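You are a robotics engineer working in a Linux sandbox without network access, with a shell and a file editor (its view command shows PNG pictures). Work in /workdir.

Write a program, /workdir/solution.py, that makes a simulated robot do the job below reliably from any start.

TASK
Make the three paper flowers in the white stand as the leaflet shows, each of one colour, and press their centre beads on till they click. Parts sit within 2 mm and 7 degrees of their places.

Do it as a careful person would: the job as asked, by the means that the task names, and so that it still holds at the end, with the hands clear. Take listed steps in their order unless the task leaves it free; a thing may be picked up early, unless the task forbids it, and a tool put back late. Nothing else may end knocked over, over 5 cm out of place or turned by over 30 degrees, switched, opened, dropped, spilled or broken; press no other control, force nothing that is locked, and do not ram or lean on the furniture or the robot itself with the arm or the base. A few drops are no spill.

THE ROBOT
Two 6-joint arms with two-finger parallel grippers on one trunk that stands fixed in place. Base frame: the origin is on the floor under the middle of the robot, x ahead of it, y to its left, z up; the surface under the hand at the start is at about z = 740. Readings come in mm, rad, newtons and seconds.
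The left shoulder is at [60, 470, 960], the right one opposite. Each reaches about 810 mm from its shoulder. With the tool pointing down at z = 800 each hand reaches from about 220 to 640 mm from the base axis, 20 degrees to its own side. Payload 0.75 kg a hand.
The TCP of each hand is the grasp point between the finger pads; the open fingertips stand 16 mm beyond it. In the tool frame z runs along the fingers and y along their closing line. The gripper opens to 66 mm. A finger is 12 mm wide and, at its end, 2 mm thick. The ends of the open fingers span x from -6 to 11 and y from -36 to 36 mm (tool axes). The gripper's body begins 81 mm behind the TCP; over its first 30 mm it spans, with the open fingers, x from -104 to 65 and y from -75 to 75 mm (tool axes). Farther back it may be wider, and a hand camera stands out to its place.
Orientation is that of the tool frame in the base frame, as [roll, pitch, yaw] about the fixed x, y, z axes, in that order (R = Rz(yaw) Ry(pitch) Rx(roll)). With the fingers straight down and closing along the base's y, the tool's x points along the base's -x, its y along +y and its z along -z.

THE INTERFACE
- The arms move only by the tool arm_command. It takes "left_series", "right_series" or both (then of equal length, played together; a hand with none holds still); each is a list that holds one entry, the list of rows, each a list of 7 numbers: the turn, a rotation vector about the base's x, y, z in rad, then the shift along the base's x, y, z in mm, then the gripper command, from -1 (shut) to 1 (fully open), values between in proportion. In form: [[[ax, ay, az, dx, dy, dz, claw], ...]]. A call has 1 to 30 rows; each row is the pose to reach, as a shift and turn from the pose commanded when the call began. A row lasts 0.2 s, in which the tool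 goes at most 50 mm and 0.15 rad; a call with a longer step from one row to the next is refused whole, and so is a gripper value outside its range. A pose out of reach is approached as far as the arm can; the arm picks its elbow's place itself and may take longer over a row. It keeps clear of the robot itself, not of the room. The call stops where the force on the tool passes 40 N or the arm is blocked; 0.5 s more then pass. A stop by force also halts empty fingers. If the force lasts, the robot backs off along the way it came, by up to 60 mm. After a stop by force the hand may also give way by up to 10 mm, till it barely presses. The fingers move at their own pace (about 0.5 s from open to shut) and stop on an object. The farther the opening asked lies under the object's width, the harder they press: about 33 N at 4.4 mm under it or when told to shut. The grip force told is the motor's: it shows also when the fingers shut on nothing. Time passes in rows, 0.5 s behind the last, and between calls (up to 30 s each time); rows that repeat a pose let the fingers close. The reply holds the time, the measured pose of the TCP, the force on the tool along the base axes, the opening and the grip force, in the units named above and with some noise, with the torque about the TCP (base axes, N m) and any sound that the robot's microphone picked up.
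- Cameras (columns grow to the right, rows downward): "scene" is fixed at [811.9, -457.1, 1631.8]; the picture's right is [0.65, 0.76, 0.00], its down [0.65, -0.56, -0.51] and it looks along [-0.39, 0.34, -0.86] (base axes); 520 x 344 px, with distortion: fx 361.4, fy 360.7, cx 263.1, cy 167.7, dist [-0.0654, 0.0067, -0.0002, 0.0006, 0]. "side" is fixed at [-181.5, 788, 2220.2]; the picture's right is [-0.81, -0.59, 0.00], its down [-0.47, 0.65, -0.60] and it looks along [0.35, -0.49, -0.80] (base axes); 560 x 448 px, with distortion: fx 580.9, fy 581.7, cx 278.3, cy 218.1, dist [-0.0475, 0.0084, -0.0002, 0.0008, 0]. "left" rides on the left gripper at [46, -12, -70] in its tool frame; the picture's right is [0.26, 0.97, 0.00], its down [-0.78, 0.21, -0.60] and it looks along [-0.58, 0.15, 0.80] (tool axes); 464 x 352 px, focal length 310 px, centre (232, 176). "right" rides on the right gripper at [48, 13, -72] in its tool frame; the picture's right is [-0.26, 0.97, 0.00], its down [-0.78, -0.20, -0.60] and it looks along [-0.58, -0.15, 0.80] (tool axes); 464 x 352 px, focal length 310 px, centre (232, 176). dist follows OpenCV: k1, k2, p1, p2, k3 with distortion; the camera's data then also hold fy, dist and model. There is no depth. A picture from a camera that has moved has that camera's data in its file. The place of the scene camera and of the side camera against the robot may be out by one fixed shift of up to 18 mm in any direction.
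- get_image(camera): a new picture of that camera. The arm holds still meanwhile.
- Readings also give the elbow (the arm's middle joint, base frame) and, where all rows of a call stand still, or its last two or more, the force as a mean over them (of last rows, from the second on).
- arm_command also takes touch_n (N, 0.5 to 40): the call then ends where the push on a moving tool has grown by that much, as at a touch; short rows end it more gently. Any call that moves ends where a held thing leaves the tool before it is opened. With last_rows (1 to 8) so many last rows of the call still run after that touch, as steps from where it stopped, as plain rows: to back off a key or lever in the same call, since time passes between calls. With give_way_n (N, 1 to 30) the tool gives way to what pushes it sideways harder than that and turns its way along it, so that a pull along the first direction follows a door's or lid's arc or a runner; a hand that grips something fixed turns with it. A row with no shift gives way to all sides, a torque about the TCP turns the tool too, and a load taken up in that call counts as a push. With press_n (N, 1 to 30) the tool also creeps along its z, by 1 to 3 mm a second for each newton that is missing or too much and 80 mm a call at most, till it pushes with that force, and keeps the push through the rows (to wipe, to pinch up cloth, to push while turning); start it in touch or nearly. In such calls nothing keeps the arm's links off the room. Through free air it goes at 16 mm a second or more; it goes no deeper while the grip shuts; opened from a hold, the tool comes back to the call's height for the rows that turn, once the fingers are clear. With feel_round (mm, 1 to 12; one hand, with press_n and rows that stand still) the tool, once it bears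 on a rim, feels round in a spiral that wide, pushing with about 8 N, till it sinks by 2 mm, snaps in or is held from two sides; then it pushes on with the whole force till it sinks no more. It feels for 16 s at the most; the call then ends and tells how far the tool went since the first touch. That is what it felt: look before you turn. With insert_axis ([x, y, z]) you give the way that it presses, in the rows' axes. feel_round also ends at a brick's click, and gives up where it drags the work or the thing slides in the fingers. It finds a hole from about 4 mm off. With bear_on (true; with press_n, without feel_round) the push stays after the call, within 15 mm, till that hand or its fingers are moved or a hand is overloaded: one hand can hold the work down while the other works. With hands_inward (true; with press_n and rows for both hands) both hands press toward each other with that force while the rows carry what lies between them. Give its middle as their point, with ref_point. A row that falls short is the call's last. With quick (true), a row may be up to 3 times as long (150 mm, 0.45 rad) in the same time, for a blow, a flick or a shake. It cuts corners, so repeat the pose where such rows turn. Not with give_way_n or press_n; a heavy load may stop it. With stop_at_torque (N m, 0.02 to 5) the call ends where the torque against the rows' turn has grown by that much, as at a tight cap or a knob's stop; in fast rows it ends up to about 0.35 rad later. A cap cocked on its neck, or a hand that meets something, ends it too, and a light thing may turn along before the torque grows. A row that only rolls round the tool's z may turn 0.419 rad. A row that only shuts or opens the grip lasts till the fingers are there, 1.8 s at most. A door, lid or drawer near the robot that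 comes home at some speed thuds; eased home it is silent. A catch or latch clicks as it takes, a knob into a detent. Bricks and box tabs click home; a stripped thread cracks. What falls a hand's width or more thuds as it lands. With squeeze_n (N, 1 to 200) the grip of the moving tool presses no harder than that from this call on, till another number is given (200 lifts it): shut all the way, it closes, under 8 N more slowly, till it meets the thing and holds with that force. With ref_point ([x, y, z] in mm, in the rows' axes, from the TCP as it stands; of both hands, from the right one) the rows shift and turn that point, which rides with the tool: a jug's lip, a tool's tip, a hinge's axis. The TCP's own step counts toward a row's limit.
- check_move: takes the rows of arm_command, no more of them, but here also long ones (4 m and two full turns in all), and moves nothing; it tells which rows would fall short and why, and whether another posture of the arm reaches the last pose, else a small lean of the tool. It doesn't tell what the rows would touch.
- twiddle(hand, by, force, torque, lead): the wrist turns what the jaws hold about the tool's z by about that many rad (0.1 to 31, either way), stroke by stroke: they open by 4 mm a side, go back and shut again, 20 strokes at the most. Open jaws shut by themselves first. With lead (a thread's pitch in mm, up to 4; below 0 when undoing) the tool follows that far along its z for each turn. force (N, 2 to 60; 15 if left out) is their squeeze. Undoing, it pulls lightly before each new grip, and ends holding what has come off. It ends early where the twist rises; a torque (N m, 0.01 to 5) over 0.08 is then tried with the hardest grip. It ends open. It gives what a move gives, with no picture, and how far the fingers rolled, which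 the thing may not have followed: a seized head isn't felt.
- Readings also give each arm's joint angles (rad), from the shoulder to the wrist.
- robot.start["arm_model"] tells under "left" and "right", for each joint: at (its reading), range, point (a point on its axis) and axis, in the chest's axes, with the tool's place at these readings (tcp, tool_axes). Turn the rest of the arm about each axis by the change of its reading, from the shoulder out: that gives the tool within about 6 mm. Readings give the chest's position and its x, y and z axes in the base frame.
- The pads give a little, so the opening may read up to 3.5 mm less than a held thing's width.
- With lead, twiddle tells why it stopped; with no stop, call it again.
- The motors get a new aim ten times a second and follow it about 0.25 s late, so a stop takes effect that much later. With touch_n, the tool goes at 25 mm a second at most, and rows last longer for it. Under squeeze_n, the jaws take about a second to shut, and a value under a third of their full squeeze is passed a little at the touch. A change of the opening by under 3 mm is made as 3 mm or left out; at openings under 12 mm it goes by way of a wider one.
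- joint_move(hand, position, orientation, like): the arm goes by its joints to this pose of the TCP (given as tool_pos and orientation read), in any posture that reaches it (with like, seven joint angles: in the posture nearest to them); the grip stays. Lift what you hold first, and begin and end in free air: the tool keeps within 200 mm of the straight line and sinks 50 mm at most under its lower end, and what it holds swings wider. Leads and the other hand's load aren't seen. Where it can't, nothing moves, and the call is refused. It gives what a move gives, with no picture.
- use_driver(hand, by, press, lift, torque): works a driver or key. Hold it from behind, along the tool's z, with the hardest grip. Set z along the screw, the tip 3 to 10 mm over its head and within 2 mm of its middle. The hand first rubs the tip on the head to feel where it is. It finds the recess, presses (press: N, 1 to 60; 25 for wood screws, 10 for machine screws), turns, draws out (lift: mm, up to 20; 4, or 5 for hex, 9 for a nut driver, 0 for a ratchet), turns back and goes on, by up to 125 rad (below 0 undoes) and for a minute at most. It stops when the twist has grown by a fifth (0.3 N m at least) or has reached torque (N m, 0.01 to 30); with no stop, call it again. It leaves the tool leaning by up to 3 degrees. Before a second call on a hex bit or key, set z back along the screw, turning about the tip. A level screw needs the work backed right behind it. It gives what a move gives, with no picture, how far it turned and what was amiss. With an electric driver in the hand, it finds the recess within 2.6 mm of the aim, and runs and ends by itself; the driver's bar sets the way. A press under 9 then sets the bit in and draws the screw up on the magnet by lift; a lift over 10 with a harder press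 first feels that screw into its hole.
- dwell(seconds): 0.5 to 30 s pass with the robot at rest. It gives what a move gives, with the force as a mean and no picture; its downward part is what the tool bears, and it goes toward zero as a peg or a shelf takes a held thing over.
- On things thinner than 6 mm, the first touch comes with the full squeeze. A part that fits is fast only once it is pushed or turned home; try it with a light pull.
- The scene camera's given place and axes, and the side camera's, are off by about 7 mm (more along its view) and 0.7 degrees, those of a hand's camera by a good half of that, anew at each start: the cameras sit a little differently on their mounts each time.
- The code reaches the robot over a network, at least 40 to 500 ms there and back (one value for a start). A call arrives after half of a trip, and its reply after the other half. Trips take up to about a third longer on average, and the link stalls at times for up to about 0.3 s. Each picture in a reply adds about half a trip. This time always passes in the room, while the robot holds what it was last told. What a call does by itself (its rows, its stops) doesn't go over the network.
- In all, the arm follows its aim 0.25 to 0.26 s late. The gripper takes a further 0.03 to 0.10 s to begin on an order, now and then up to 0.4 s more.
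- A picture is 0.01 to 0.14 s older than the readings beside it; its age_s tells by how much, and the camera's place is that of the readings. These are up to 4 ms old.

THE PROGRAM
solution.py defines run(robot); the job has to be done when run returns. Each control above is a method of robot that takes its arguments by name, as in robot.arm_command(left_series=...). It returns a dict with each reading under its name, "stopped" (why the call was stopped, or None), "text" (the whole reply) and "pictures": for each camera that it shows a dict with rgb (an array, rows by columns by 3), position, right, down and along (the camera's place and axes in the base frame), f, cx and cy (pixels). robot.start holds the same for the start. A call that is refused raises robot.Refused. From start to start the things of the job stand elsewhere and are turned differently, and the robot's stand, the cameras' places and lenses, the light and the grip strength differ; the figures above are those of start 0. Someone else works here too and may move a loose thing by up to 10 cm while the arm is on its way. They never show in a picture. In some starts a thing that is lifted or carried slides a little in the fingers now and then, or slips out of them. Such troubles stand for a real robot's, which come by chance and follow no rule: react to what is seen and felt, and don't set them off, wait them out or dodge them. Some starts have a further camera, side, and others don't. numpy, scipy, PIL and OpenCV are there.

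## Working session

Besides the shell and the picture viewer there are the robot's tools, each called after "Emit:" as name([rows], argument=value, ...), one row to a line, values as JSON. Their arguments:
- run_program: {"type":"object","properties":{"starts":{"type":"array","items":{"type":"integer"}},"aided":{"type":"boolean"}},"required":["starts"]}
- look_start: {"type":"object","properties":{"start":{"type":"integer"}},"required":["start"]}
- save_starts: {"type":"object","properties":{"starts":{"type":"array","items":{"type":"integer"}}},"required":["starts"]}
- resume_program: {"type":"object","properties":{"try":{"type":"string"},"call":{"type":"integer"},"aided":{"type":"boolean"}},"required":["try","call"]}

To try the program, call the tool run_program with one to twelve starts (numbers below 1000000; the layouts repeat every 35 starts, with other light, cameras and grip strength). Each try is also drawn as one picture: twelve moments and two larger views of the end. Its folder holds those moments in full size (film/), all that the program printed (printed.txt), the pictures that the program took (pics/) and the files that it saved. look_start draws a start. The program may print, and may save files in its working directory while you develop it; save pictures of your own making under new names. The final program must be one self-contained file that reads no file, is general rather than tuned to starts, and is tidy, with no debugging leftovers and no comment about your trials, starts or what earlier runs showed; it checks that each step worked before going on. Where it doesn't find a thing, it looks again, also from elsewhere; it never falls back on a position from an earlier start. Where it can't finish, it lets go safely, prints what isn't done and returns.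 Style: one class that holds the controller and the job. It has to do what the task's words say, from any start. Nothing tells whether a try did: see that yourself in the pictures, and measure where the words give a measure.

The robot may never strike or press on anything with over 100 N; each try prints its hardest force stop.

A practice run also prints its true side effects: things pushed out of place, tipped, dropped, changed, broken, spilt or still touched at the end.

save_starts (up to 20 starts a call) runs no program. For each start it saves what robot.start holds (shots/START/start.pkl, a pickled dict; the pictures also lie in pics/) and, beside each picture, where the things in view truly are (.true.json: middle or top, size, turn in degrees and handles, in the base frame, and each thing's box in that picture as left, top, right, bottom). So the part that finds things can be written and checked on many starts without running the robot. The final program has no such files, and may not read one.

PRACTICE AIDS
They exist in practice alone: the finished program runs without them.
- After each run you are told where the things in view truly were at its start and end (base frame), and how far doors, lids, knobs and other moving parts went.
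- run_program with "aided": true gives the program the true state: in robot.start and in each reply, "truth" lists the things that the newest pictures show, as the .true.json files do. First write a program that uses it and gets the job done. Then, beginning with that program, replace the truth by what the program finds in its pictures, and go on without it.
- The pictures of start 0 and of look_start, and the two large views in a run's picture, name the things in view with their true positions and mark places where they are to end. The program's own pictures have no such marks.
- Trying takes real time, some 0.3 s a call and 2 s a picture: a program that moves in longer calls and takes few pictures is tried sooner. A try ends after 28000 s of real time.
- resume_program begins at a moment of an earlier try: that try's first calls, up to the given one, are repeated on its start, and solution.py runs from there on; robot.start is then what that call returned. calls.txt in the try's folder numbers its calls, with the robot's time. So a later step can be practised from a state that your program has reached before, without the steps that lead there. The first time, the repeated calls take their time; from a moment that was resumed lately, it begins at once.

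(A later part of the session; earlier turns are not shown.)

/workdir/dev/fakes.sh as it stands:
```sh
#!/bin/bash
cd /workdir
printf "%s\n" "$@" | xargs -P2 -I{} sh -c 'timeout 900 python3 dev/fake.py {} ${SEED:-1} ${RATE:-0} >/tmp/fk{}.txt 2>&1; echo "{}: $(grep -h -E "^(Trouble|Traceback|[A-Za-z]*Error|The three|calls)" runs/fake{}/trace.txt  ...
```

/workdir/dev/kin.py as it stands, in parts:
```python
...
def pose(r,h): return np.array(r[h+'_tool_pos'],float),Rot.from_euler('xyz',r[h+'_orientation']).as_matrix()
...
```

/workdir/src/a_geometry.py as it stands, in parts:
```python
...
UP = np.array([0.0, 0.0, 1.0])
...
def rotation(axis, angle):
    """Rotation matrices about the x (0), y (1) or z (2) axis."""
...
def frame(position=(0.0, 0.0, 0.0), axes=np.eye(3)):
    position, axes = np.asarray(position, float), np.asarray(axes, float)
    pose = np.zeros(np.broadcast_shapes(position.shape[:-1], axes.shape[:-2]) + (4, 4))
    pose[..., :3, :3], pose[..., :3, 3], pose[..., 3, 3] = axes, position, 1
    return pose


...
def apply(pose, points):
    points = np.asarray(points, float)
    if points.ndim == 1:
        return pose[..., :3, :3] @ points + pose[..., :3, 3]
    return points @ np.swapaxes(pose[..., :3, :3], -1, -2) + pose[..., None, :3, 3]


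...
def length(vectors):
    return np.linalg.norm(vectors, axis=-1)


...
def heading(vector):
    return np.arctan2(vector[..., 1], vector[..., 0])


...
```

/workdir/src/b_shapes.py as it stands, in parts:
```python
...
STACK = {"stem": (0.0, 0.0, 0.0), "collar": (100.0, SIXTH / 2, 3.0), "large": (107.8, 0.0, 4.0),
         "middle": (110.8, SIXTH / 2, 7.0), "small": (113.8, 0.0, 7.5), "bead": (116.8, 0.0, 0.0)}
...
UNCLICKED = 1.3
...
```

```bash
cd /workdir && cat src/g_stock.py src/h_plan.py
```

```text
    # ------------------------------------------------------------ knowing the table

    def survey(self):
        """Looks at the whole table with both hands, learns the arms' errors and finds the things."""
        for side, arm in self.arms.items():
            if not arm.parked:
                self.park(side)
        offset, sighted = self.new_offset(), True
        for side, arm in self.arms.items():
            shots = self.look_round(side, offset)
            white = white_of([shot.image * arm.white for shot in shots])
            for shot in shots:
                shot.image *= arm.white / white
            arm.white = white
            self.overview += shots
            sighted &= self.find_fingers(side, [shot for shot in self.overview if shot.side == side])
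        if not (sighted and self.calibrate()):
            raise RuntimeError("the pictures don't yet tell where the cameras are")
        self.find_furniture()
        self.stand.pose = find_bare_stand([without(shot, easel_body(self.easel)) for shot in self.overview])
        if self.stand.pose is None:
            raise RuntimeError("the stand isn't seen")
        self.stand.sure = True
        if self.stand.pose[1, 0] < 0:
            self.stand.pose = self.stand.pose @ frame(axes=rotation(2, np.pi))
        self.spot_parts(self.parts, self.overview)

    def find_furniture(self):
        """Finds the two boards with their pegs, the leaflet, and where the table is bare."""
        self.boards, self.easel, self.plain = find_boards(self.overview), find_easel(self.overview), plainness(self.overview)
        pegs = [apply(board, box_corners(*rows, [BOARD_Z + 2.5])) for board, rows in zip(self.boards, PEGS)]
        leaflet = [[8 + 130 * rise, y, TABLE_Z + 260 * rise] for rise in np.linspace(0, 1, 15) for y in np.linspace(-200, 200, 21)]
        prop = box_corners((50, 90, 130, 170), (-195, 195), (TABLE_Z + 10, TABLE_Z + 40))
        self.fixtures = np.r_[balls(apply(self.easel, np.r_[leaflet, prop]), 15), balls(np.concatenate(pegs), 3)]

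    def floor_under(self, points, margin=2.0):
        """The height of the stand's top, a board or else the table under points."""
        def over(pose, half):
            return (np.abs(apply(invert(pose), points)[..., :2]) < np.add(half, margin)).all(-1)

        on_board = np.any([over(board, BOARD_HALF) for board in self.boards], 0)
        return np.where(over(self.stand.pose, STAND_HALF), STAND_Z, np.where(on_board, BOARD_Z, TABLE_Z))

    def settled(self, kind, pose):
        """A loose part's fitted pose, set flat or on its side on the floor if it is nearly so.

        The height of its rim tells whether a cup or collar is upside down.
        """
        shape, middle = SHAPES[kind], apply(pose, SHAPES[kind].centre)
        if middle[2] > STAND_Z + 40 and kind != "stem":
            return pose
        if kind in ("collar", *CUPS) and abs(pose[2, 2]) > 0.985:
            rim = apply(pose, (shape.height - 0.5) * UP)
            low = rim[2] - self.floor_under(rim) < 0.45 * shape.height or pose[2, 2] < 0
            axes = rotation(2, heading(pose[:, 0])) @ rotation(0, np.pi * low)
            middle = rim + axes @ (shape.centre - (shape.height - 0.5) * UP)
        elif pose[2, 2] > (0.75 if kind in ROUND else 0.985):
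            axes = rotation(2, heading(pose[:, 0]))
        elif kind in ROUND and abs(pose[2, 2]) < 0.75 - 0.6 * (kind == "stem"):
            axes = side_axes(kind, heading(pose[:, 2]))
        else:
            return pose
        rest = resting(shape, middle, axes, self.floor_under(middle))
        return rest if abs(apply(rest, shape.centre)[2] - middle[2]) < 4.5 else frame(middle - axes @ shape.centre, axes)

    def lookalikes(self, part):
        return [other for other in self.resting_parts(but=part) if other.colour == part.colour]

    def alone(self, shot, part):
        """The picture without the known things that could be taken for a part."""
        return without(shot, *(outline_of(other) for other in self.lookalikes(part)))

    def clear_for(self, shot, part, floor):
        """The picture without what could hide a loose part on a floor, or be taken for it."""
        bodies = [outline_of(other) for other in self.resting_parts(but=part) if not (other.kind == "card" and other.placed)
                  and (other.colour == part.colour or (other.placed and outline_of(other)[:, 2].max() > floor + 30))]
        if floor < STAND_Z - 20:
            bodies += [apply(self.stand.pose, SHAPES["stand"].points), *self.blocks]
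        elif part.colour == "green":
            shot = without_moss(shot, apply(self.stand.pose, SHAPES["stand"].points))
        return without(shot, easel_body(self.easel), *bodies)

    def floors(self):
        """The heights at which a loose part may lie, each with the cells of the grid where it may."""
        over_stand = self.floor_under(np.dstack([GRID, GRID[..., :1]])) == STAND_Z
        tips = [self.pin_top(flower) for flower in self.flowers if self.laid("collar", flower)]
        return [(BOARD_Z - 3, ~over_stand), (STAND_Z, over_stand), *((tip[2] - 15, length(GRID - tip[:2]) < 40) for tip in tips)]

    def spot_parts(self, parts, shots, doubt=0.0):
        """Gives a place to those of some parts that the pictures show, with an outline that fits fairly or leaves some doubt."""
        for kinds in (["card"], ["stem"], ["collar"], CUPS, ["bead"]):
            for colour in TINTS:
                missing = [part for part in parts if part.kind in kinds and part.colour == colour]
                for miss, kind, pose in self.sightings(missing, shots, doubt) if missing else ():
                    part = next((part for part in missing if part.kind == kind and part.pose is None), None)
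                    if part:
                        part.pose, part.miss, part.sure = pose, miss, kind != "bead"

    def sightings(self, parts, shots, doubt):
        """Where the pictures show some parts of one colour, as (miss, kind, pose), the best first."""
        kinds, colour, found = [part.kind for part in parts], parts[0].colour, []
        views = [self.alone(without(shot, easel_body(self.easel)), parts[0]) for shot in shots]
        if kinds == ["card"]:
            for floor in (CARD_Z, BOARD_Z, TABLE_Z, STAND_Z):
                face = find_card(views, floor + 3)
                if face is not None:
                    pose, miss = fit(SHAPES["card"], [colour], shifted(face, -3 * UP), best_views(views, SHAPES["card"], face, 5),
                                     (3, 1e-3, 1e-4, 0.03), (3, 1.5))
                    found.append((miss + 0.02 * (floor != CARD_Z), "card", pose))
            return sorted(found, key=lambda sighting: sighting[0])
        if "stem" in kinds:
            found = [(0.0, "stem", pose) for pose in find_standing_stems(views)[:len(kinds)]]
            for _, _, pose in found:
                self.fixtures = np.r_[self.fixtures, balls(pose[:3, 3] + box_corners((-6, 6), (-6, 6), (6, 16)), 7)]
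                self.blocks.append(block_under(pose))
            shots = [without(shot, *(apply(pose, rings((9, 0), (9, STEM))) for _, _, pose in found)) for shot in shots]
        for floor, allowed in self.floors():
            left = list((Counter(kinds) - Counter(kind for miss, kind, _ in found if miss < 0.1 or len(kinds) > 1)).elements())
            if left:
                loose = find_loose([self.clear_for(shot, parts[0], floor) for shot in shots], colour, left, floor, allowed,
                                   FAIR_MISS[kinds[0]] + 0.05 + doubt * (floor <= STAND_Z))
                found += [(miss, kind, self.settled(kind, pose)) for miss, kind, pose in loose]
        return sorted(found, key=lambda sighting: sighting[0])

    def patches(self, part, shots):
        """The likeliest spots at which the pictures show a part's colour and no known thing is."""
        found = []
        for floor, allowed in self.floors():
            likely = patchiness([self.clear_for(shot, part, floor) for shot in shots], part.colour, floor) * allowed
            found += [(on_grid(likely, place[None])[0], np.r_[place, floor + 10]) for place in peaks(likely, 0.1, 50, 2)]
        print('patches', [(round(float(a), 2), b.round().tolist()) for a, b in found])  # DEBUG
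        return [spot for _, spot in sorted(found, key=lambda patch: -patch[0])[:2]]

    def viewpoints(self, side, points, distance, tilts, obstacles):
        """Tool poses from which the camera looks at some points, and their costs. Tilts (degrees) map to costs."""
        arm = self.arms[side]
        axes = leaning(np.tile(np.arange(24) * np.pi / 12, len(tilts)), np.radians(np.repeat(list(tilts), 24)))
        eye = arm.model.mount[:3, 3]
        poses = frame(points.mean(0) - axes @ (eye + distance * unit(FINGERTIPS + [4, 0, 0] - eye)), axes)
        costs = self.pose_costs(side, poses, OPEN, obstacles, 10, least=12) + np.repeat(list(tilts.values()), 24)
        costs += 0.1 * length(self.joints_for(side, poses) - arm.joints)
        costs -= 3 * sample(self.free_view(side, OPEN), self.seen_from(side, poses, points)).mean(-1)
        return poses[np.isfinite(costs)], costs[np.isfinite(costs)]

    def views_of(self, points, distance, count=2):
        """Pictures of some points from different directions, taken one by one, by an empty hand if it gets there."""
        points = np.atleast_2d(points)
        target = points.mean(0)
        sides = sorted(SIDES, key=lambda side: length(target - SHOULDER[side]) + 120 * self.arms[side].parked
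                       + 900 * bool(self.arms[side].held))
        ways = np.zeros((0, 3))
        for side in sides:
            arm = self.arms[side]
            poses, costs = self.viewpoints(side, points, distance, DOWNWARD, self.obstacles())
            for pose in poses[np.argsort(costs)]:
                way = unit(apply(pose, arm.model.mount[:3, 3]) - target)
                if len(ways) < count and (length(ways - way) > 0.35).all():
                    if not arm.held:
                        self.set_opening(side, OPEN)
                    self.travel(side, pose)
                    ways = np.r_[ways, [way]]
                    yield self.past_load(self.look(side))

    def close_views(self, point):
        """Pictures of a point from above; the first is from where an empty hand stands, if that is just over it."""
        for side, arm in self.arms.items():
            if not arm.held and length(apply(self.tool_pose(side), FINGERTIPS) - point - 30 * UP) < 45:
                yield self.look(side)
        yield from self.views_of(point, 130)

    def searches(self, spot):
        """Ever wider rounds of pictures: of a spot, if one is given, and then of the whole table."""
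        if spot is not None:
            yield list(self.views_of(spot, 280, 3))
        offset = self.new_offset()
        for side in SIDES if spot is None or spot[1] > 0 else SIDES[::-1]:
            if not self.arms[side].held:
                yield self.look_round(side, offset)

    def examine(self, part, spot, doubt):
        """Looks closely for a part at a spot; returns whether it was found. If it lies awkwardly, it is pushed free."""
        shots = []
        for shot in self.views_of(spot, 270 if SHAPES[part.kind].size > 60 else 140, 3):
            shots.append(shot)
            if len(shots) == 2:
                self.spot_parts([part], shots)
                if (part.pose is not None and part.miss < 0.08) or not (part.pose is not None or self.patches(part, shots)):
                    break
                part.pose = None
        else:
            self.spot_parts([part], shots, doubt)
        part.sure = part.pose is not None and (part.miss < FAIR_MISS[part.kind] + 0.05 or not doubt)
        if part.pose is not None and not part.sure:
            self.shove(part)
        return part.pose is not None

    def locate(self, part):
        """Finds a loose part: from close by where it was last, else from farther off, else on the whole table."""
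        centre = SHAPES[part.kind].centre
        last = part.last if part.pose is None else apply(part.pose, centre)
        known, part.pose, part.sure, part.last = part.pose is not None, None, False, last
        if known and self.examine(part, last, 0.0):
            return
        for shots in self.searches(last):
            self.spot_parts([part], shots)
            spots = [] if part.pose is None else [apply(part.pose, centre)]
            part.pose, part.sure = None, False
            spots += [spot for spot in self.patches(part, shots) if all(length(spot - other) > 40 for other in spots)]
            if any(self.examine(part, spot, 0.35 * (part.kind in ("collar", *CUPS))) for spot in spots):
                return
        part.last = None
        raise RuntimeError(f"a {part.colour} {NAMES[part.kind]} isn't seen")

    def move_stand(self, pose):
        """Notes the stand's pose, turned like the one known before, for it and for all that it holds."""
        pose = pose @ frame(axes=rotation(2, np.pi * (pose[:3, 0] @ self.stand.pose[:3, 0] < 0)))
        for part in self.parts:
            if part.placed:
                part.pose = pose @ invert(self.stand.pose) @ part.pose
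        self.stand.pose, self.stand.sure = pose, True

    def locate_stand(self):
        """Finds the stand again, near where it was; returns whether it has moved."""
        middle = self.stand.pose[:3, 3]
        shots = [without(shot, easel_body(self.easel)) for x in (-PITCH, PITCH)
                 for shot in self.views_of(apply(self.stand.pose, [x, 0, 0]), 330)]
        near = length(GRID - middle[:2]) < 130
        pose = find_dressed_stand(shots, near) if self.parts[0].placed else find_bare_stand(shots, near)
        if pose is None:
            raise RuntimeError("the stand isn't seen")
        before = apply(self.stand.pose, SHAPES["stand"].points)
        self.move_stand(pose)
        for shot in shots:
            rim = find_rim(without(shot, *(as_balls(part.kind, part.pose)[:, :3] for part in self.resting_parts()
                                           if part.kind != "card")), self.stand.pose)
            if rim is not None:
                self.move_stand(frame(on_level(shot, project(shot, rim[:3, 3]), STAND_Z), rim[:3, :3]))
                break
        for flower in self.flowers:
            flower.lean = np.zeros(3)
        print('stand', _p(self.stand.pose), rim is not None)  # DEBUG
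        return length(apply(self.stand.pose, SHAPES["stand"].points) - before).max() > 4

    # ------------------------------------------------------------ choosing grasps

    def pose_costs(self, side, poses, opening, obstacles, headroom, slack=0.0, least=0.0, keep=None):
        """How poor tool poses are, for the arm and for the room round the hand; infinite for those that won't do.

        Slack (0 to 1) widens the joints' ranges, and least is the gap that the hand needs. With keep, only so many poses
        along the last axis are considered: those that suit the arm best.
        """
        costs = sum(strain(self.joints_for(side, shifted(poses, up * UP)), slack) for up in (0, headroom))
        ends = apply(poses, finger_ends(opening))
        if keep:
            costs[costs > np.sort(costs, -1)[..., :keep].max(-1, keepdims=True)] = np.inf
        able = np.isfinite(costs)
        if able.any():
            gaps = np.minimum(*(self.room(side, shifted(poses[able], up * UP), opening, obstacles, load=False)
                                for up in (0, 20)))
            clear = (ends[able][..., 2] - self.floor_under(ends[able])).min(-1) > 0.5 - 1.5 * slack
            costs[able] += np.where(clear & (gaps > least), 2 * np.exp(np.minimum(max(least, 0) - gaps, 9) / 4), np.inf)
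        return costs

    def take_costs(self, part, pose, slack=0.0, keep=None):
        """The costs of picking a part up from a pose, by hand, grasp and turn."""
        table, obstacles = GRASPS[part.kind], self.obstacles(but=part)
        usable = table.fallen == has_fallen(part.kind, pose)
        tools = pose @ table.symmetry @ table.poses[usable, None]
        costs = np.full((len(SIDES), len(usable), len(table.symmetry)), np.inf)
        for k, side in enumerate(SIDES):
            costs[k, usable] = self.pose_costs(side, tools, span(part.kind, pose, slack)[1], obstacles, 40, slack, -3 * slack, keep)
        if part.kind in ROUND:
            costs[:, usable] += np.where(np.abs(tools[..., 2, 1]) < 0.1, 0, np.inf)
        return costs + table.costs[:, None]

    def give_costs(self, side, part, grasps, goal, leans=None, slack=0.0, keep=None):
        """Tool poses that bring a part to a goal, and their costs, by grasp and then by turn and lean.

        A part that will right itself may be let go leaning about the fingers' closing line.
        """
        shape, table, leans = SHAPES[part.kind], GRASPS[part.kind], leans or {0: 0.0}
        leant = grasps[:, None] @ frame(axes=rotation(1, np.radians(list(leans))))
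        tools = (goal @ table.symmetry[:, None] @ leant[:, None]).reshape(len(grasps), -1, 4, 4)
        carried = tools @ invert(grasps)[:, None]
        shifts = apply(goal, shape.centre) - apply(carried, shape.centre)
        shifts[..., 2] = lowest(shape, goal) - (carried[..., 2, :] @ np.c_[shape.hull, np.ones(len(shape.hull))].T).min(-1)
        tools, opening, obstacles = shifted(tools, shifts), min(table.width + 6, OPEN), self.obstacles(but=part)
        ends = apply(tools, finger_ends(opening))
        lowest_corner = (tools[..., 2, :] @ np.c_[hand_corners(0), np.ones(40)].T).min(-1)
        lifts = np.maximum((self.floor_under(ends) + 1 - ends[..., 2]).max(-1), np.maximum(BOARD_Z + 3 - lowest_corner, 0))
        tools = shifted(tools, lifts[..., None] * UP)
        if part.kind == "bead":
            obstacles = obstacles[length(obstacles[:, :2] - goal[:2, 3]) > SHAPES["small"].radius + 3]
        costs = self.pose_costs(side, tools, opening, obstacles, 35, slack, -2.5 * slack, keep)
        return tools, costs + lifts / 2 + np.tile(list(leans.values()), len(table.symmetry))

    def goal_costs(self, part, goal, leans=None, keep=None):
        """The cost of bringing a part to a goal, by hand and grasp."""
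        return np.array([self.give_costs(side, part, GRASPS[part.kind].poses, goal, leans, keep=keep)[1].min(1) for side in SIDES])

    def final_costs(self, part, flower):
        """The cost of putting a part in its place, by hand and grasp.

        The camera has to see that place from above, and a bead goes on only if it was taken upright.
        """
        table, costs = GRASPS[part.kind], self.goal_costs(part, self.release_pose(part.kind, flower))
        return np.where(looks_down(table.poses) & ~(table.fallen & (part.kind != "stem")), costs, np.inf)

    def rests(self, part, lying):
        """Poses at which a part can be put down on the bare table, within reach of both hands or close to one.

        A stem stands only in a free hole, and the card can also lie across the stand.
        """
        shape = SHAPES[part.kind]
        if part.kind == "stem" and not lying:
            return [self.seat("stem", flower) for flower in self.flowers if not self.stem_in(flower, but=part)]
        cells = GRID[::6, ::6].reshape(-1, 2)
        obstacles = self.obstacles(but=part)
        gaps = np.minimum(on_grid(self.plain, cells), (cdist(cells, obstacles[:, :2]) - obstacles[:, 3]).min(1))
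        cells, gaps = cells[gaps > shape.radius + 10], gaps[gaps > shape.radius + 10]
        reaches = np.array([length(cells - SHOULDER[side][:2]) for side in SIDES])
        cramped = 3 * np.maximum(shape.radius + 45 - gaps, 0)
        places = []
        for merit, count in ((reaches.max(0), 3 if lying else 8), *((np.abs(reach - 400), 2 if lying else 4) for reach in reaches)):
            costs = merit + cramped
            for _ in range(min(count, len(cells))):
                places.append(cells[np.argmin(costs)])
                costs = costs + 1000 * (length(cells - places[-1]) < 35)
        if lying:
            turns = [side_axes(part.kind, angle) for angle in np.arange(12) * np.pi / 6]
        else:
            turns = rotation(2, {"card": np.arange(8) * np.pi / 8, "bead": [0]}.get(part.kind, [0, SIXTH / 2]))
        poses = [resting(shape, place, axes, self.floor_under(np.r_[place, 0])) for place in places for axes in turns]
        bodies = [as_balls(part.kind, pose) for pose in poses]
        free = [pose for pose, body in zip(poses, bodies) if (on_grid(self.plain, body) > body[:, 3] + 4).all()
                and (cdist(body[::3, :2], obstacles[:, :2]) - obstacles[:, 3]).min() > 10]
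        return free + [self.stand.pose @ frame([x, 0, 0], rotation(2, angle)) for x in (-50, 0, 50)
                       for angle in np.radians(np.arange(40, 141, 20)) if part.kind == "card"]

    def detours(self, part, flower, lying):
        """Rests for a part, what it costs to go on from each, and what it costs to go on by them from each grasp."""
        rests = self.rests(part, False) + (self.rests(part, True) if lying else [])
        if not rests:
            return Record(rests=[], onward=[], costs=np.full((len(SIDES), len(GRASPS[part.kind].poses)), np.inf))
        takes = np.array([self.take_costs(part, rest, keep=3).min(2) for rest in rests])
        gives = np.array([self.goal_costs(part, *release_at(part, rest), keep=3) for rest in rests])
        costs = final = self.final_costs(part, flower)
        for _ in range(3):
            onward = (takes + np.minimum(final, costs)).min((1, 2)) + RELAY
            costs = (gives + onward[:, None, None]).min(0)
        return Record(rests=rests, onward=onward, costs=costs)

    def plan(self, part, flower):
        """The hand and grasp with which to take a part to its place, or first to a rest."""
        table, roomy = GRASPS[part.kind], self.take_costs(part, part.pose)
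        takes = np.minimum(roomy, self.take_costs(part, part.pose, slack=1.0) + SQUEEZE_IN)
        final = costs = self.final_costs(part, flower)
        detours = None
        for lying in (False, True)[:1 + (part.kind in ROUND and has_fallen(part.kind, part.pose))]:
            if (takes.min(2) + costs).min() > RELAY * (1 + 2 * lying):
                detours = self.detours(part, flower, lying)
                costs = np.minimum(final, detours.costs)
        totals = takes + costs[..., None]
        if totals.min() == np.inf:
            part.sure = False
            raise RuntimeError(f"no grasp is found for a {part.colour} {NAMES[part.kind]}")
        hand, grasp, turned = np.unravel_index(np.argmin(totals), totals.shape)
        print('plan', part.kind, SIDES[hand], 'cost %.1f' % totals.min(), 'take %.1f' % takes[hand, grasp, turned], 'grasp', grasp, 'relay' if final[hand, grasp] > costs[hand, grasp] else 'direct')  # DEBUG
        return Record(side=SIDES[hand], grasp=table.symmetry[turned] @ table.poses[grasp],
                      slack=roomy[hand, grasp, turned] > takes[hand, grasp, turned],
                      detours=detours if final[hand, grasp] > costs[hand, grasp] else None)

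    def choose(self, parts, flower):
        """Of some like parts, the one to use for a flower, minding the flowers that still need one."""
        if len(parts) == 1:
            return parts[0]
        flowers = [flower] + [other for other in self.flowers if other is not flower and not self.laid(parts[0].kind, other)]
        takes = [self.take_costs(part, part.pose).min(2) for part in parts]
        finals = [self.final_costs(parts[0], each) for each in flowers[:len(parts)]]
        costs = [[min((take + final).min(), 2 * RELAY + min(take.min(), 50)) for take in takes] for final in finals]
        return parts[linear_sum_assignment(costs * np.linspace(1.2, 1, len(parts))[:, None])[1][0]]

    def seat(self, kind, flower):
        """Where a part belongs."""
        if kind == "card":
            return shifted(self.stand.pose, -RECESS * UP)
        height, spin, _ = STACK[kind]
        return self.stand.pose @ frame([flower.x, 0, height - flower.depth], rotation(2, spin))

    def release_pose(self, kind, flower):
        """Where a part is let go, to drop into its place."""
        if kind == "stem":
            return shifted(self.seat(kind, flower), (flower.depth - RECESS - ENTRY) * UP)
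        return shifted(self.seat(kind, flower), (RECESS + 5.0 if kind == "card" else STACK[kind][2]) * UP)

    def on_pin(self, kind, flower):
        """Where a part lies on a flower's stem as that leans."""
        return shifted(self.seat(kind, flower), flower.lean * STACK[kind][0] / STEM)

    def laid(self, kind, flower):
        """The part that has been put in a place, or None."""
        return next((part for part in self.parts if part.kind == kind and part.placed is (flower or self.stand)), None)

    def laid_under(self, kind, flower):
        """The part that a flower's part of some kind rests on."""
        kinds = list(STACK)
        return self.laid(kinds[kinds.index(kind) - 1], flower)

    def stem_in(self, flower, but=None):
        """The stem, save one, that stands in a flower's hole, or None."""
        return next((part for part in self.resting_parts(but) if part.kind == "stem" and part.pose[2, 2] > 0.9
                     and length(part.pose[:3, 3] - self.seat("stem", flower)[:3, 3]) < 12), None)

    def pin_top(self, flower):
        return apply(self.seat("stem", flower), STEM * UP) + flower.lean
```

```bash
cd /workdir && cat dev/fake.py dev/rec.py
```

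```text
"""A kinematic stand-in for the robot with drawn pictures, to catch bugs in the flow. usage: fake.py start seed mishap_rate"""
exec(open('/workdir/dev/off.py').read())
import copy
RGB={'purple':(.55,.42,.78),'pink':(.95,.55,.7),'yellow':(.95,.82,.3),'green':(.3,.45,.25),'brown':(.36,.24,.17)}
PIN=make_shape([rings((2.5,100),(2.5,125.3),(1.8,126))]); HOLE=make_shape([ring(4.1,-1),ring(4.1,-1.1)][:1]+[rings((4.1,-1),(4.1,-1.1))]); SINK=make_shape([rings((4.9,0),(4.9,-.1))])
class Fake:
    class Refused(Exception): pass
    def __init__(s,F,seed,rate):
        s.F=F; s.rng=np.random.default_rng(seed); s.rate=rate; s.aim={h:a.aim for h,a in F.arms.items()}; s.q={h:a.joints for h,a in F.arms.items()}; s.w={h:66. for h in SIDES}; s.t=0
        s.parts=[Record(kind=p.kind,colour=p.colour,pose=shifted(p.pose,s.rng.normal(size=3)*[.7,.7,0]),placed=False) for p in F.parts]; s.stand=shifted(F.stand.pose,[1.5,-1,0]); s.held={h:None for h in SIDES}; s.start=s.rep(); s.worst=[]
    def tool(s,h): return s.F.tool_pose(h,s.q[h])
    def rep(s,stopped=None,text=''):
        r={'stopped':stopped,'text':text+(stopped or ''),'clock':s.t}
        for h in SIDES:
            T=forward(h,s.q[h]); r[h+'_tool_pos']=list(T[:3,3]); r[h+'_joint angles']=joint_readings(h,s.q[h]); r[h+'_grip_width']=s.w[h]; r[h+'_ft_force']=[0,0,0]
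        return r
    def near_axis(s,p):
        for c,x,d in FLOWERS:
            foot=s.stand@frame([x,0,-d])
            if length((p.pose-foot)[:2,3])<3 and p.pose[2,2]>.95: return foot
    def drop(s,h,slip=False):
        p=s.held[h][0]; s.held[h]=None; foot=s.near_axis(p); sh=SHAPES[p.kind]
        if not slip and p.kind=='card' and length((p.pose-s.stand)[:3,3])<9: print('   FAKE card',_p(invert(s.stand)@p.pose)); p.pose=s.stand@frame([0,float(os.environ.get('CARD',0)),-3]); p.placed=True
        elif not slip and foot is not None and p.pose[2,3]<foot[2,3]+(126 if p.kind!='stem' else 35):
            print('   FAKE on',p.kind,_p(invert(foot)@p.pose)); p.pose=frame(apply(foot,STACK[p.kind][0]*UP),rotation(2,heading(p.pose[:,0]))); p.placed=p.kind!='stem'
        else:
            c=apply(p.pose,sh.centre)+(s.rng.normal(size=3)*25 if slip else 0)
            while slip and (s.F.floor_under(c,sh.size/2)==STAND_Z or on_grid(s.F.plain,c[None])[0]<sh.radius): c=c+s.rng.normal(size=3)*15*[1,1,0]; c[:2]=np.clip(c[:2],[300,-400],[650,400])
            side=p.kind=='stem' or p.kind=='bead' and (p.pose[2,2]<.8 or slip)
            p.pose=resting(sh,c,side_axes(p.kind,s.rng.uniform(0,6.3) if slip else heading(p.pose[:,2])) if side else rotation(2,heading(p.pose[:,0])),s.F.floor_under(c)); print('   FAKE fell',p.kind,_p(p.pose),'side' if side else '')
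    def step(s,h,T,jm=False):
        c=inverse(h,T)
        if not(c[2]>0.1 and abs(c[5])<3.1 and c[1]<-.12 and c[4]<2.199): print('   FAKE limit',h,c)
        assert np.abs(c-inverse(h,s.aim[h])).max()<.8 or jm,(c,s.q[h])
        sag,fr=joint_loads(h,s.q[h]); q=after_friction(s.q[h],c,sag+np.outer([-1,1],fr),.2)[0]+s.rng.normal(size=6)*2e-4; s.aim[h]=T; text=''
        if s.held[h]:
            p,g=s.held[h]; pose=s.F.tool_pose(h,q)@g; foot=s.near_axis(p)
            if p.kind=='bead' and foot is not None and pose[2,3]<foot[2,3]+116.8 and p.pose[2,3]>foot[2,3]+110: return 'heard: snap' if pose[2,3]<foot[2,3]+100 else ''
            p.pose=pose
        s.q[h]=q; return text
    def joint_move(s,hand,position,orientation,like): s.step(hand,frame(position,Rotation.from_euler('xyz',orientation).as_matrix()),True); s.t+=2; return s.rep()
    def arm_command(s,**k):
        text=''
        for h in SIDES:
            if h+'_series' not in k: continue
            a=s.aim[h]; rows=k[h+'_series'][0]; assert 1<=len(rows)<=30
            for r in rows:
                T=frame(a[:3,3]+r[3:6],turn(r[:3])@a[:3,:3]); assert length((T-s.aim[h])[:3,3])<50 and length(turn_between(T,s.aim[h]))<.15,(length((T-s.aim[h])[:3,3]),length(turn_between(T,s.aim[h])))
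                far=length((T-s.aim[h])[:3,3])>30; text+=s.step(h,T); w=(r[6]+1)*33; s.t+=.2; tool=s.tool(h)
                if s.held[h] and w>0: s.drop(h)
                if w==0 and not s.held[h] and s.w[h]>0:
                    for p in s.parts:
                        if not p.placed and length(as_balls(p.kind,p.pose)[:,:3]-apply(tool,[3.6,0,11])).min()<(12 if p.kind in ROUND else 14): s.held[h]=(p,invert(tool)@p.pose)
                s.w[h]=GRASPS[s.held[h][0].kind].width-1 if s.held[h] else w
                B=np.concatenate([as_balls(p.kind,p.pose) for p in s.parts if not(s.held[h] and s.held[h][0] is p)]+[s.F.fixtures,as_balls('stand',s.stand)]); B=B[length(B[:,:3]-tool[:3,3])<250]
                if len(B):
                    gap=(hand_gap(apply(invert(tool),B[:,:3]),max(s.w[h],w))-B[:,3]); 
                    if gap.min()<-2.5: print('   FAKE touch %.1f at'%gap.min(),B[np.argmin(gap)],_p(tool))
                if far and s.rng.random()<s.rate:
                    if s.held[h]: s.drop(h,True); s.w[h]=0; s.aim[h]=forward(h,s.q[h]); return s.rep('the held thing left the tool')
                    p=s.parts[s.rng.integers(19)]; d=s.rng.normal(size=3)*45*[1,1,0]
                    if not p.placed and p.kind not in('card','stem') and on_grid(s.F.plain,(p.pose[:3,3]+d)[None])[0]>SHAPES[p.kind].radius and s.F.floor_under(p.pose[:3,3]+d)==s.F.floor_under(p.pose[:3,3]): p.pose=shifted(p.pose,d); print('   FAKE moved',p.kind,p.colour,d)
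        s.t+=.8; return s.rep(None,text)
    def get_image(s,camera):
        h=camera; tool=s.tool(h); shot=Record(pose=tool@s.F.arms[h].model.mount,focal=310.,centre=np.array([231.5,175.5]),image=np.zeros((352,464,3))); im=np.full((352,464,3),.62,np.float32)
        def draw(shape,pose,rgb):
            if apply(invert(shot.pose),apply(pose,shape.hull if hasattr(shape,'hull') else shape.points))[:,2].max()<20: return
            box=window(shot,apply(pose,shape.points),3)
            if min(box[2]-box[0],box[3]-box[1])<3: return
            a=render(shot,shape,pose,box,.6)[...,None]; c=crop(im,box); c[:]=c*(1-a)+a*rgb
        draw(SHAPES['stand'],s.stand,(.95,.95,.95))
        for x in (-70,0,70): draw(SINK,s.stand@frame([x,0,-3]),(.8,.8,.8)); draw(HOLE,s.stand@frame([x,0,-3]),(.15,.15,.15))
        for b in s.F.blocks: draw(make_shape([b]),frame(),(.8,.63,.45))
        L=[(apply(p.pose,SHAPES[p.kind].centre)[2]+{"small":2,"bead":40}.get(p.kind,0),SHAPES[p.kind],p.pose,RGB[p.colour]) for p in s.parts]+[(apply(p.pose,[0,0,150])[2],PIN,p.pose,(.9,.78,.58)) for p in s.parts if p.kind=='stem']
        for z,sh,pose,c in sorted(L,key=lambda l:l[0]):
            if hasattr(sh,'hub') and z>830: draw(make_shape([rings((.62*sh.radius,3),(.62*sh.radius,3.1))]),pose,np.multiply(c,.3))
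            draw(sh,pose,np.multiply(c,{28.:.72,21.5:.86}.get(getattr(sh,'radius',0),1)))
        draw(finger_shape(s.w[h]),tool,(.1,.1,.1)); s.t+=.3
        if s.held[h] and s.held[h][0].kind=='stem': draw(make_shape([rings((6,98),(7,100))]),s.held[h][0].pose,RGB['green']); draw(PIN,s.held[h][0].pose,(.9,.78,.58))
        return {'pictures':{h:dict(rgb=np.clip(im*s.F.arms[h].white+s.rng.normal(size=im.shape)*1.5,0,255).astype(np.uint8),f=310.,cx=232,cy=176)},'text':''}
st=int(sys.argv[1]); F=loadF(st,f'/workdir/states/S{st}.pkl'); [setattr(x,'image',x.image.astype(np.float32)) for x in F.overview+[a.shot for a in F.arms.values()]]; modern(F); K=Fake(F,int(sys.argv[2]),float(sys.argv[3])); F.robot=_Rec(K); F.take_readings(K.start)
d=f'/workdir/runs/fake{st}'; os.makedirs(d,exist_ok=True); os.chdir(d); _work(F); print('placed',sum(p.placed for p in K.parts))

import pickle as _pickle, time as _time, sys as _sys, traceback as _tb
np.set_printoptions(suppress=True,linewidth=200)
_LIMIT=2200
class _Rec:
    def __init__(s,r,first=0): s._r=r; s.start=r.start; s.Refused=r.Refused; s.log=[]; s.notes=[]; s.shots=[]; s.marks={}; s.t0=_time.time(); s.first=first
    def n(s): return s.first+len(s.log)
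    def __getattr__(s,n):
        f=getattr(s._r,n)
        def g(**k):
            try: r=f(**k)
            except s.Refused as e: s.log.append((n,k,str(e))); print('REFUSED',n,e); raise
            s.log.append((n,k,{a:b for a,b in r.items() if a!='pictures'}))
            if n!='get_image':
                for l in r['text'].split('\n'):
                    if l.strip() and not l.startswith(('left_','right_','chest','clock','taken','truth')) and 'allow a turn' not in l: print('  [%d]'%s.n(),l[:160])
            return r
        return g
def _light(s): return Record(**{**{k:v for k,v in vars(s).items() if k!='logs'},'image':s.image.astype(np.float16),'masks':{}})
def _snapshot(F):
    d=dict(F.__dict__); d['robot']=None; d['overview']=[1]; d['reply']=None; d['plain']=None
    keep={h:a.shot for h,a in F.arms.items()}
    for a in F.arms.values(): a.shot=a.shot and _light(a.shot)
    b=_pickle.dumps(d)
    for h,a in F.arms.items(): a.shot=keep[h]
    return b
def _restore(folder,call):
    F=Florist.__new__(Florist); base=_pickle.load(open(folder+'/base.pkl','rb')); F.__dict__=_pickle.loads(_pickle.load(open(folder+'/marks.pkl','rb'))[call]); F.overview,F.plain=base
    for s in F.overview+[a.shot for a in F.arms.values()]: s.image=s.image.astype(np.float32)
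    return F
def _resume(robot,folder,call):
    F=_restore('/workdir/runs/'+folder,call); F.robot=_Rec(robot,call); F.take_readings(robot.start); return F
def _save(F):
    r=F.robot
    _pickle.dump(([_light(s) for s in F.overview],F.plain),open('base.pkl','wb')); r.marks['end']=_snapshot(F); _pickle.dump(r.marks,open('marks.pkl','wb'))
    _pickle.dump(r.shots,open('shots.pkl','wb')); _pickle.dump((None,r.log,r.notes),open('log.pkl','wb'))
    print('calls',r.n(),'pics',len(r.shots),'clock',F.reply['clock'],'real s',round(_time.time()-r.t0),'cpu',round(_time.process_time()))
def _p(T):
    return '%s tilt %.1f az %.0f yaw %.1f'%(T[:3,3].round(1).tolist(),np.degrees(np.arccos(np.clip(abs(T[2,2]),0,1))),np.degrees(heading(T[:,2])),np.degrees(heading(T[:,0])))
_look=Florist.look
def _look2(self,side):
    s=_look(self,side); r=self.robot; s.call=r.n(); h=self.arms[side].held
    im=cv2.imencode('.png',np.clip(s.image*self.arms[side].white+.5,0,255).astype(np.uint8))[1]
    r.shots.append(Record(**{**vars(s),'image':im,'white':self.arms[side].white,'clear':np.packbits(s.clear),'masks':{},'held':h and (h.part.kind,h.part.colour,h.pose.copy()),'by':_sys._getframe(1).f_code.co_name}))
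    print('   pic %d call %d %s %s'%(len(r.shots)-1,s.call,side,r.shots[-1].by)) if r.shots[-1].by!='look_round' else None
    return s
Florist.look=_look2
_advance=Florist.advance
def _advance2(self,kind,flower):
    if self.reply['clock']>_LIMIT: raise TimeoutError('dev limit')
    r=self.robot; r.marks[r.n()]=_snapshot(self); print('== call %d t %.0f %s %s'%(r.n(),self.reply['clock'],kind,flower and flower.colour))
    return _advance(self,kind,flower)
Florist.advance=_advance2
_glide=Florist.glide
def _glide2(self,side,goal,point=FINGERTIPS,pace=8.0,rest=1,force=None):
    a=self.arms[side]; j0=a.joints; aim0=a.aim; m0=apply(self.tool_pose(side),point)-apply(goal,point); _glide(self,side,goal,point,pace,rest,force)
    self.robot.notes.append(dict(call=self.robot.n(),side=side,m0=m0,m1=apply(self.tool_pose(side),point)-apply(goal,point),rest=rest,force=force,j0=j0,j1=a.joints,aim0=aim0,aim=a.aim,goal=goal,point=point))
Florist.glide=_glide2
def _work(F):
    """runs the job with the printout in a file, and shows only its essentials"""
    out=_sys.stdout; _sys.stdout=open('trace.txt','w',buffering=1)
    try: F.work()
    except Exception: _tb.print_exc(file=_sys.stdout)
    finally:
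        _save(F); _sys.stdout.close(); _sys.stdout=out
        L=open('trace.txt').read().split('\n'); T=[l[:110] for l in L if l.startswith(('Trouble','A ','The three','calls','Traceback'))]+[l for l in L if l.startswith('Not done')][:1]
        print('\n'.join(T[-5:]))
```

```bash
cd /workdir && dev/fakes.sh 0 2; tail -30 runs/fake0/trace.txt
```

```text
2: 48 the fingers missed the bead. calls 1210 t 1935  288 touches
0: 47 the fingers missed the bead. calls 1203 t 1876  282 touches
   FAKE touch -7.2 at [451.5 -35.  894.3   8. ] [442.7, -35.3, 911.5] tilt 29.5 az 2 yaw 3.5
   FAKE touch -7.0 at [451.5 -35.  894.3   8. ] [442.6, -35.1, 911.6] tilt 29.5 az 2 yaw 3.5
take hold bead right [-0.4  0.4 -0.2] 0.0
   FAKE touch -7.9 at [451.5 -35.  894.3   8. ] [443.1, -35.6, 911.0] tilt 29.4 az 2 yaw 3.4
   FAKE touch -8.0 at [451.5 -35.  894.3   8. ] [443.2, -35.6, 910.8] tilt 29.4 az 2 yaw 3.4
take hold bead right [ 0.2 -0.  -1. ] 0.0
   FAKE touch -5.3 at [451.5 -35.  894.3   8. ] [443.1, -35.8, 908.6] tilt 30.0 az 3 yaw 3.0
   FAKE touch -5.3 at [451.5 -35.  894.3   8. ] [443.1, -35.7, 908.7] tilt 30.0 az 3 yaw 3.0
take hold bead right [ 0.1 -0.2 -3.1] 6
   FAKE on stem [0.2, -0.1, 0.3] tilt 0.1 az 141 yaw -29.6
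Trouble: the fingers missed the bead.
== call 1188 t 1853 bead yellow
   pic 230 call 1189 right close_views
bead yellow [ 0. -0. -0.] miss 0.09 False
bloom yellow [0.1 0.  0. ] spin -0.0 miss 0.03
   pic 231 call 1191 right take_hold
   FAKE touch -7.1 at [451.5 -35.  894.3   8. ] [443.0, -35.4, 911.8] tilt 29.6 az 2 yaw 3.3
   FAKE touch -7.1 at [451.5 -35.  894.3   8. ] [443.2, -35.3, 911.9] tilt 29.7 az 2 yaw 3.3
take hold bead right [0.2 0.2 0. ] 0.0
   FAKE touch -7.7 at [451.5 -35.  894.3   8. ] [443.0, -35.4, 911.1] tilt 29.7 az 2 yaw 3.4
   FAKE touch -7.7 at [451.5 -35.  894.3   8. ] [443.0, -35.4, 911.1] tilt 29.6 az 2 yaw 3.4
take hold bead right [ 0.   0.2 -0.7] 0.0
   FAKE touch -8.2 at [451.5 -35.  894.3   8. ] [442.9, -35.5, 908.9] tilt 29.7 az 2 yaw 3.2
   FAKE touch -8.3 at [451.5 -35.  894.3   8. ] [442.9, -35.6, 908.8] tilt 29.7 az 2 yaw 3.2
take hold bead right [-0.1 -0.1 -3. ] 0.0
Trouble: the fingers missed the bead.
Not done: the bead of the pink flower.
Not done: the bead of the purple flower.
Not done: the bead of the yellow flower.
calls 1203 pics 232 clock 1876.4000000001236 real s 66 cpu 65
```

```bash
cd /workdir && python3 - <<'E'
s=open('dev/fake.py').read()
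s=s.replace("if not p.placed and length(as_balls","if (not p.placed or p.kind=='bead') and length(as_balls")
s=s.replace("p.pose=frame(apply(foot,STACK[p.kind][0]*UP),rotation(2,heading(p.pose[:,0]))); p.placed=p.kind!='stem'","p.pose=frame(apply(foot,(STACK[p.kind][0]+(p.kind=='bead')*UNCLICKED*(not getattr(p,'snap',0)))*UP),rotation(2,heading(p.pose[:,0]))); p.placed=p.kind!='stem'")
s=s.replace("if p.kind=='bead' and foot is not None and pose[2,3]<foot[2,3]+116.8 and p.pose[2,3]>foot[2,3]+110: return 'heard: snap' if pose[2,3]<foot[2,3]+100 else ''",
"if p.kind=='bead' and foot is not None and pose[2,3]<foot[2,3]+STACK['bead'][0]-.5 and p.pose[2,3]>foot[2,3]+110:\n                if pose[2,3]<foot[2,3]+100 and not getattr(p,'snap',0): p.snap=1; return 'heard: snap'\n                return ''")
open('dev/fake.py','w').write(s)
E
dev/fakes.sh 0 2; grep -v "FAKE touch" runs/fake0/trace.txt | tail -60; sed -n 30,206p src/a_geometry.py | grep -n -A45 "the job" | head -90
```

```text
2: The three flowers are made. calls 577 t 907  0 touches
0: The three flowers are made. calls 588 t 880  0 touches
== call 538 t 801 bead yellow
plan bead right cost 1.1 take 0.1 grasp 0 direct
travel right 880 3.0 416
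   pic 140 call 541 right pick
check bead [308.3, -176.5, 740.0] tilt 0.0 az 0 yaw 0.0 -> [308.3, -176.5, 740.0] tilt 0.0 az 0 yaw 0.0 0.001
shut bead right 14 miss [ 0.2 -0.4 -0.1] [308.3, -167.1, 762.4] tilt 30.0 az -90 yaw -90.0
   pic 141 call 546 right pick
load bead moved [-0.2 -0.1  0. ] turn [-0. -0. -0.] miss 0.004 shown 0.81 14
== call 546 t 814 bead yellow
travel right 930 6.1 345
   pic 142 call 548 right peek
load bead moved [0. 0. 0.] turn [-0.  0. -0.] miss 0.025 shown 0.81 14
pin score 1.0
sight [0.2 0.  0. ]
  lowered 7 [ 0.4 -0.1  0.1]
  lowered 4 [ 0.1 -0.2 -0.2]
  lowered 2 [ 0.2 -0.2  0.4]
  lowered 0 [-0.1 -0.  -0.4]
  lowered -2 [ 0.3 -0.2  0.5]
  lowered -4.5 [ 0.1  0.  -0.1]
   pic 143 call 556 right went_in
load bead moved [-0. -0.  0.] turn [-0. -0. -0.] miss 0.040 shown 0.81 14
   FAKE on bead [0.3, 0.1, 121.1] tilt 0.5 az -48 yaw -74.9
== call 561 t 837 bead yellow
   pic 144 call 562 right close_views
bead yellow [-0.1 -0.   0. ] miss 0.06 False
bloom yellow [ 0.  -0.   0.1] spin -0.0 miss 0.02
   pic 145 call 564 right take_hold
take hold bead right [-0.4  0.2  0.1] 14
press 3 False [ 0.  -0.1  1.4] 14
press 6 False [ 0.  -0.1  1.4] 14
press 9 False [ 0.  -0.1  1.4] 14
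press 12 False [ 0.  -0.1  1.4] 14
  [573] heard: snap
press 15 True [ 0.  -0.1  1.4] 14
eased [ 0.  -0.   1.7]
upright [ 0.  -0.   1.7]
   FAKE on bead [-0.1, -0.2, 118.9] tilt 0.1 az 128 yaw -74.9
== call 579 t 861 bead yellow
   pic 146 call 580 right close_views
bead yellow [ 0. -0.  0.] miss 0.07 True
bloom yellow [ 0.  -0.1  0. ] spin -0.0 miss 0.02
== call 580 t 861 bead pink
travel right 980 2.0 603
   pic 147 call 583 right views_of
bead pink [ 0. -0.  0.] miss 0.06 True
bloom pink [ 0.  -0.1 -0. ] spin 0.2 miss 0.02
== call 583 t 871 bead purple
travel right 980 2.0 306
   pic 148 call 585 right views_of
bead purple [ 0. -0.  0.] miss 0.08 True
bloom purple [-0.  -0.1 -0.1] spin 0.2 miss 0.02
== call 585 t 874 bead yellow
travel right 930 1.6 147
   pic 149 call 587 right views_of
bead yellow [ 0. -0.  0.] miss 0.06 True
bloom yellow [-0. -0.  0.] spin 0.0 miss 0.02
travel right 980 1.2 549
The three flowers are made.
calls 588 pics 150 clock 880.2000000000277 real s 40 cpu 40
```

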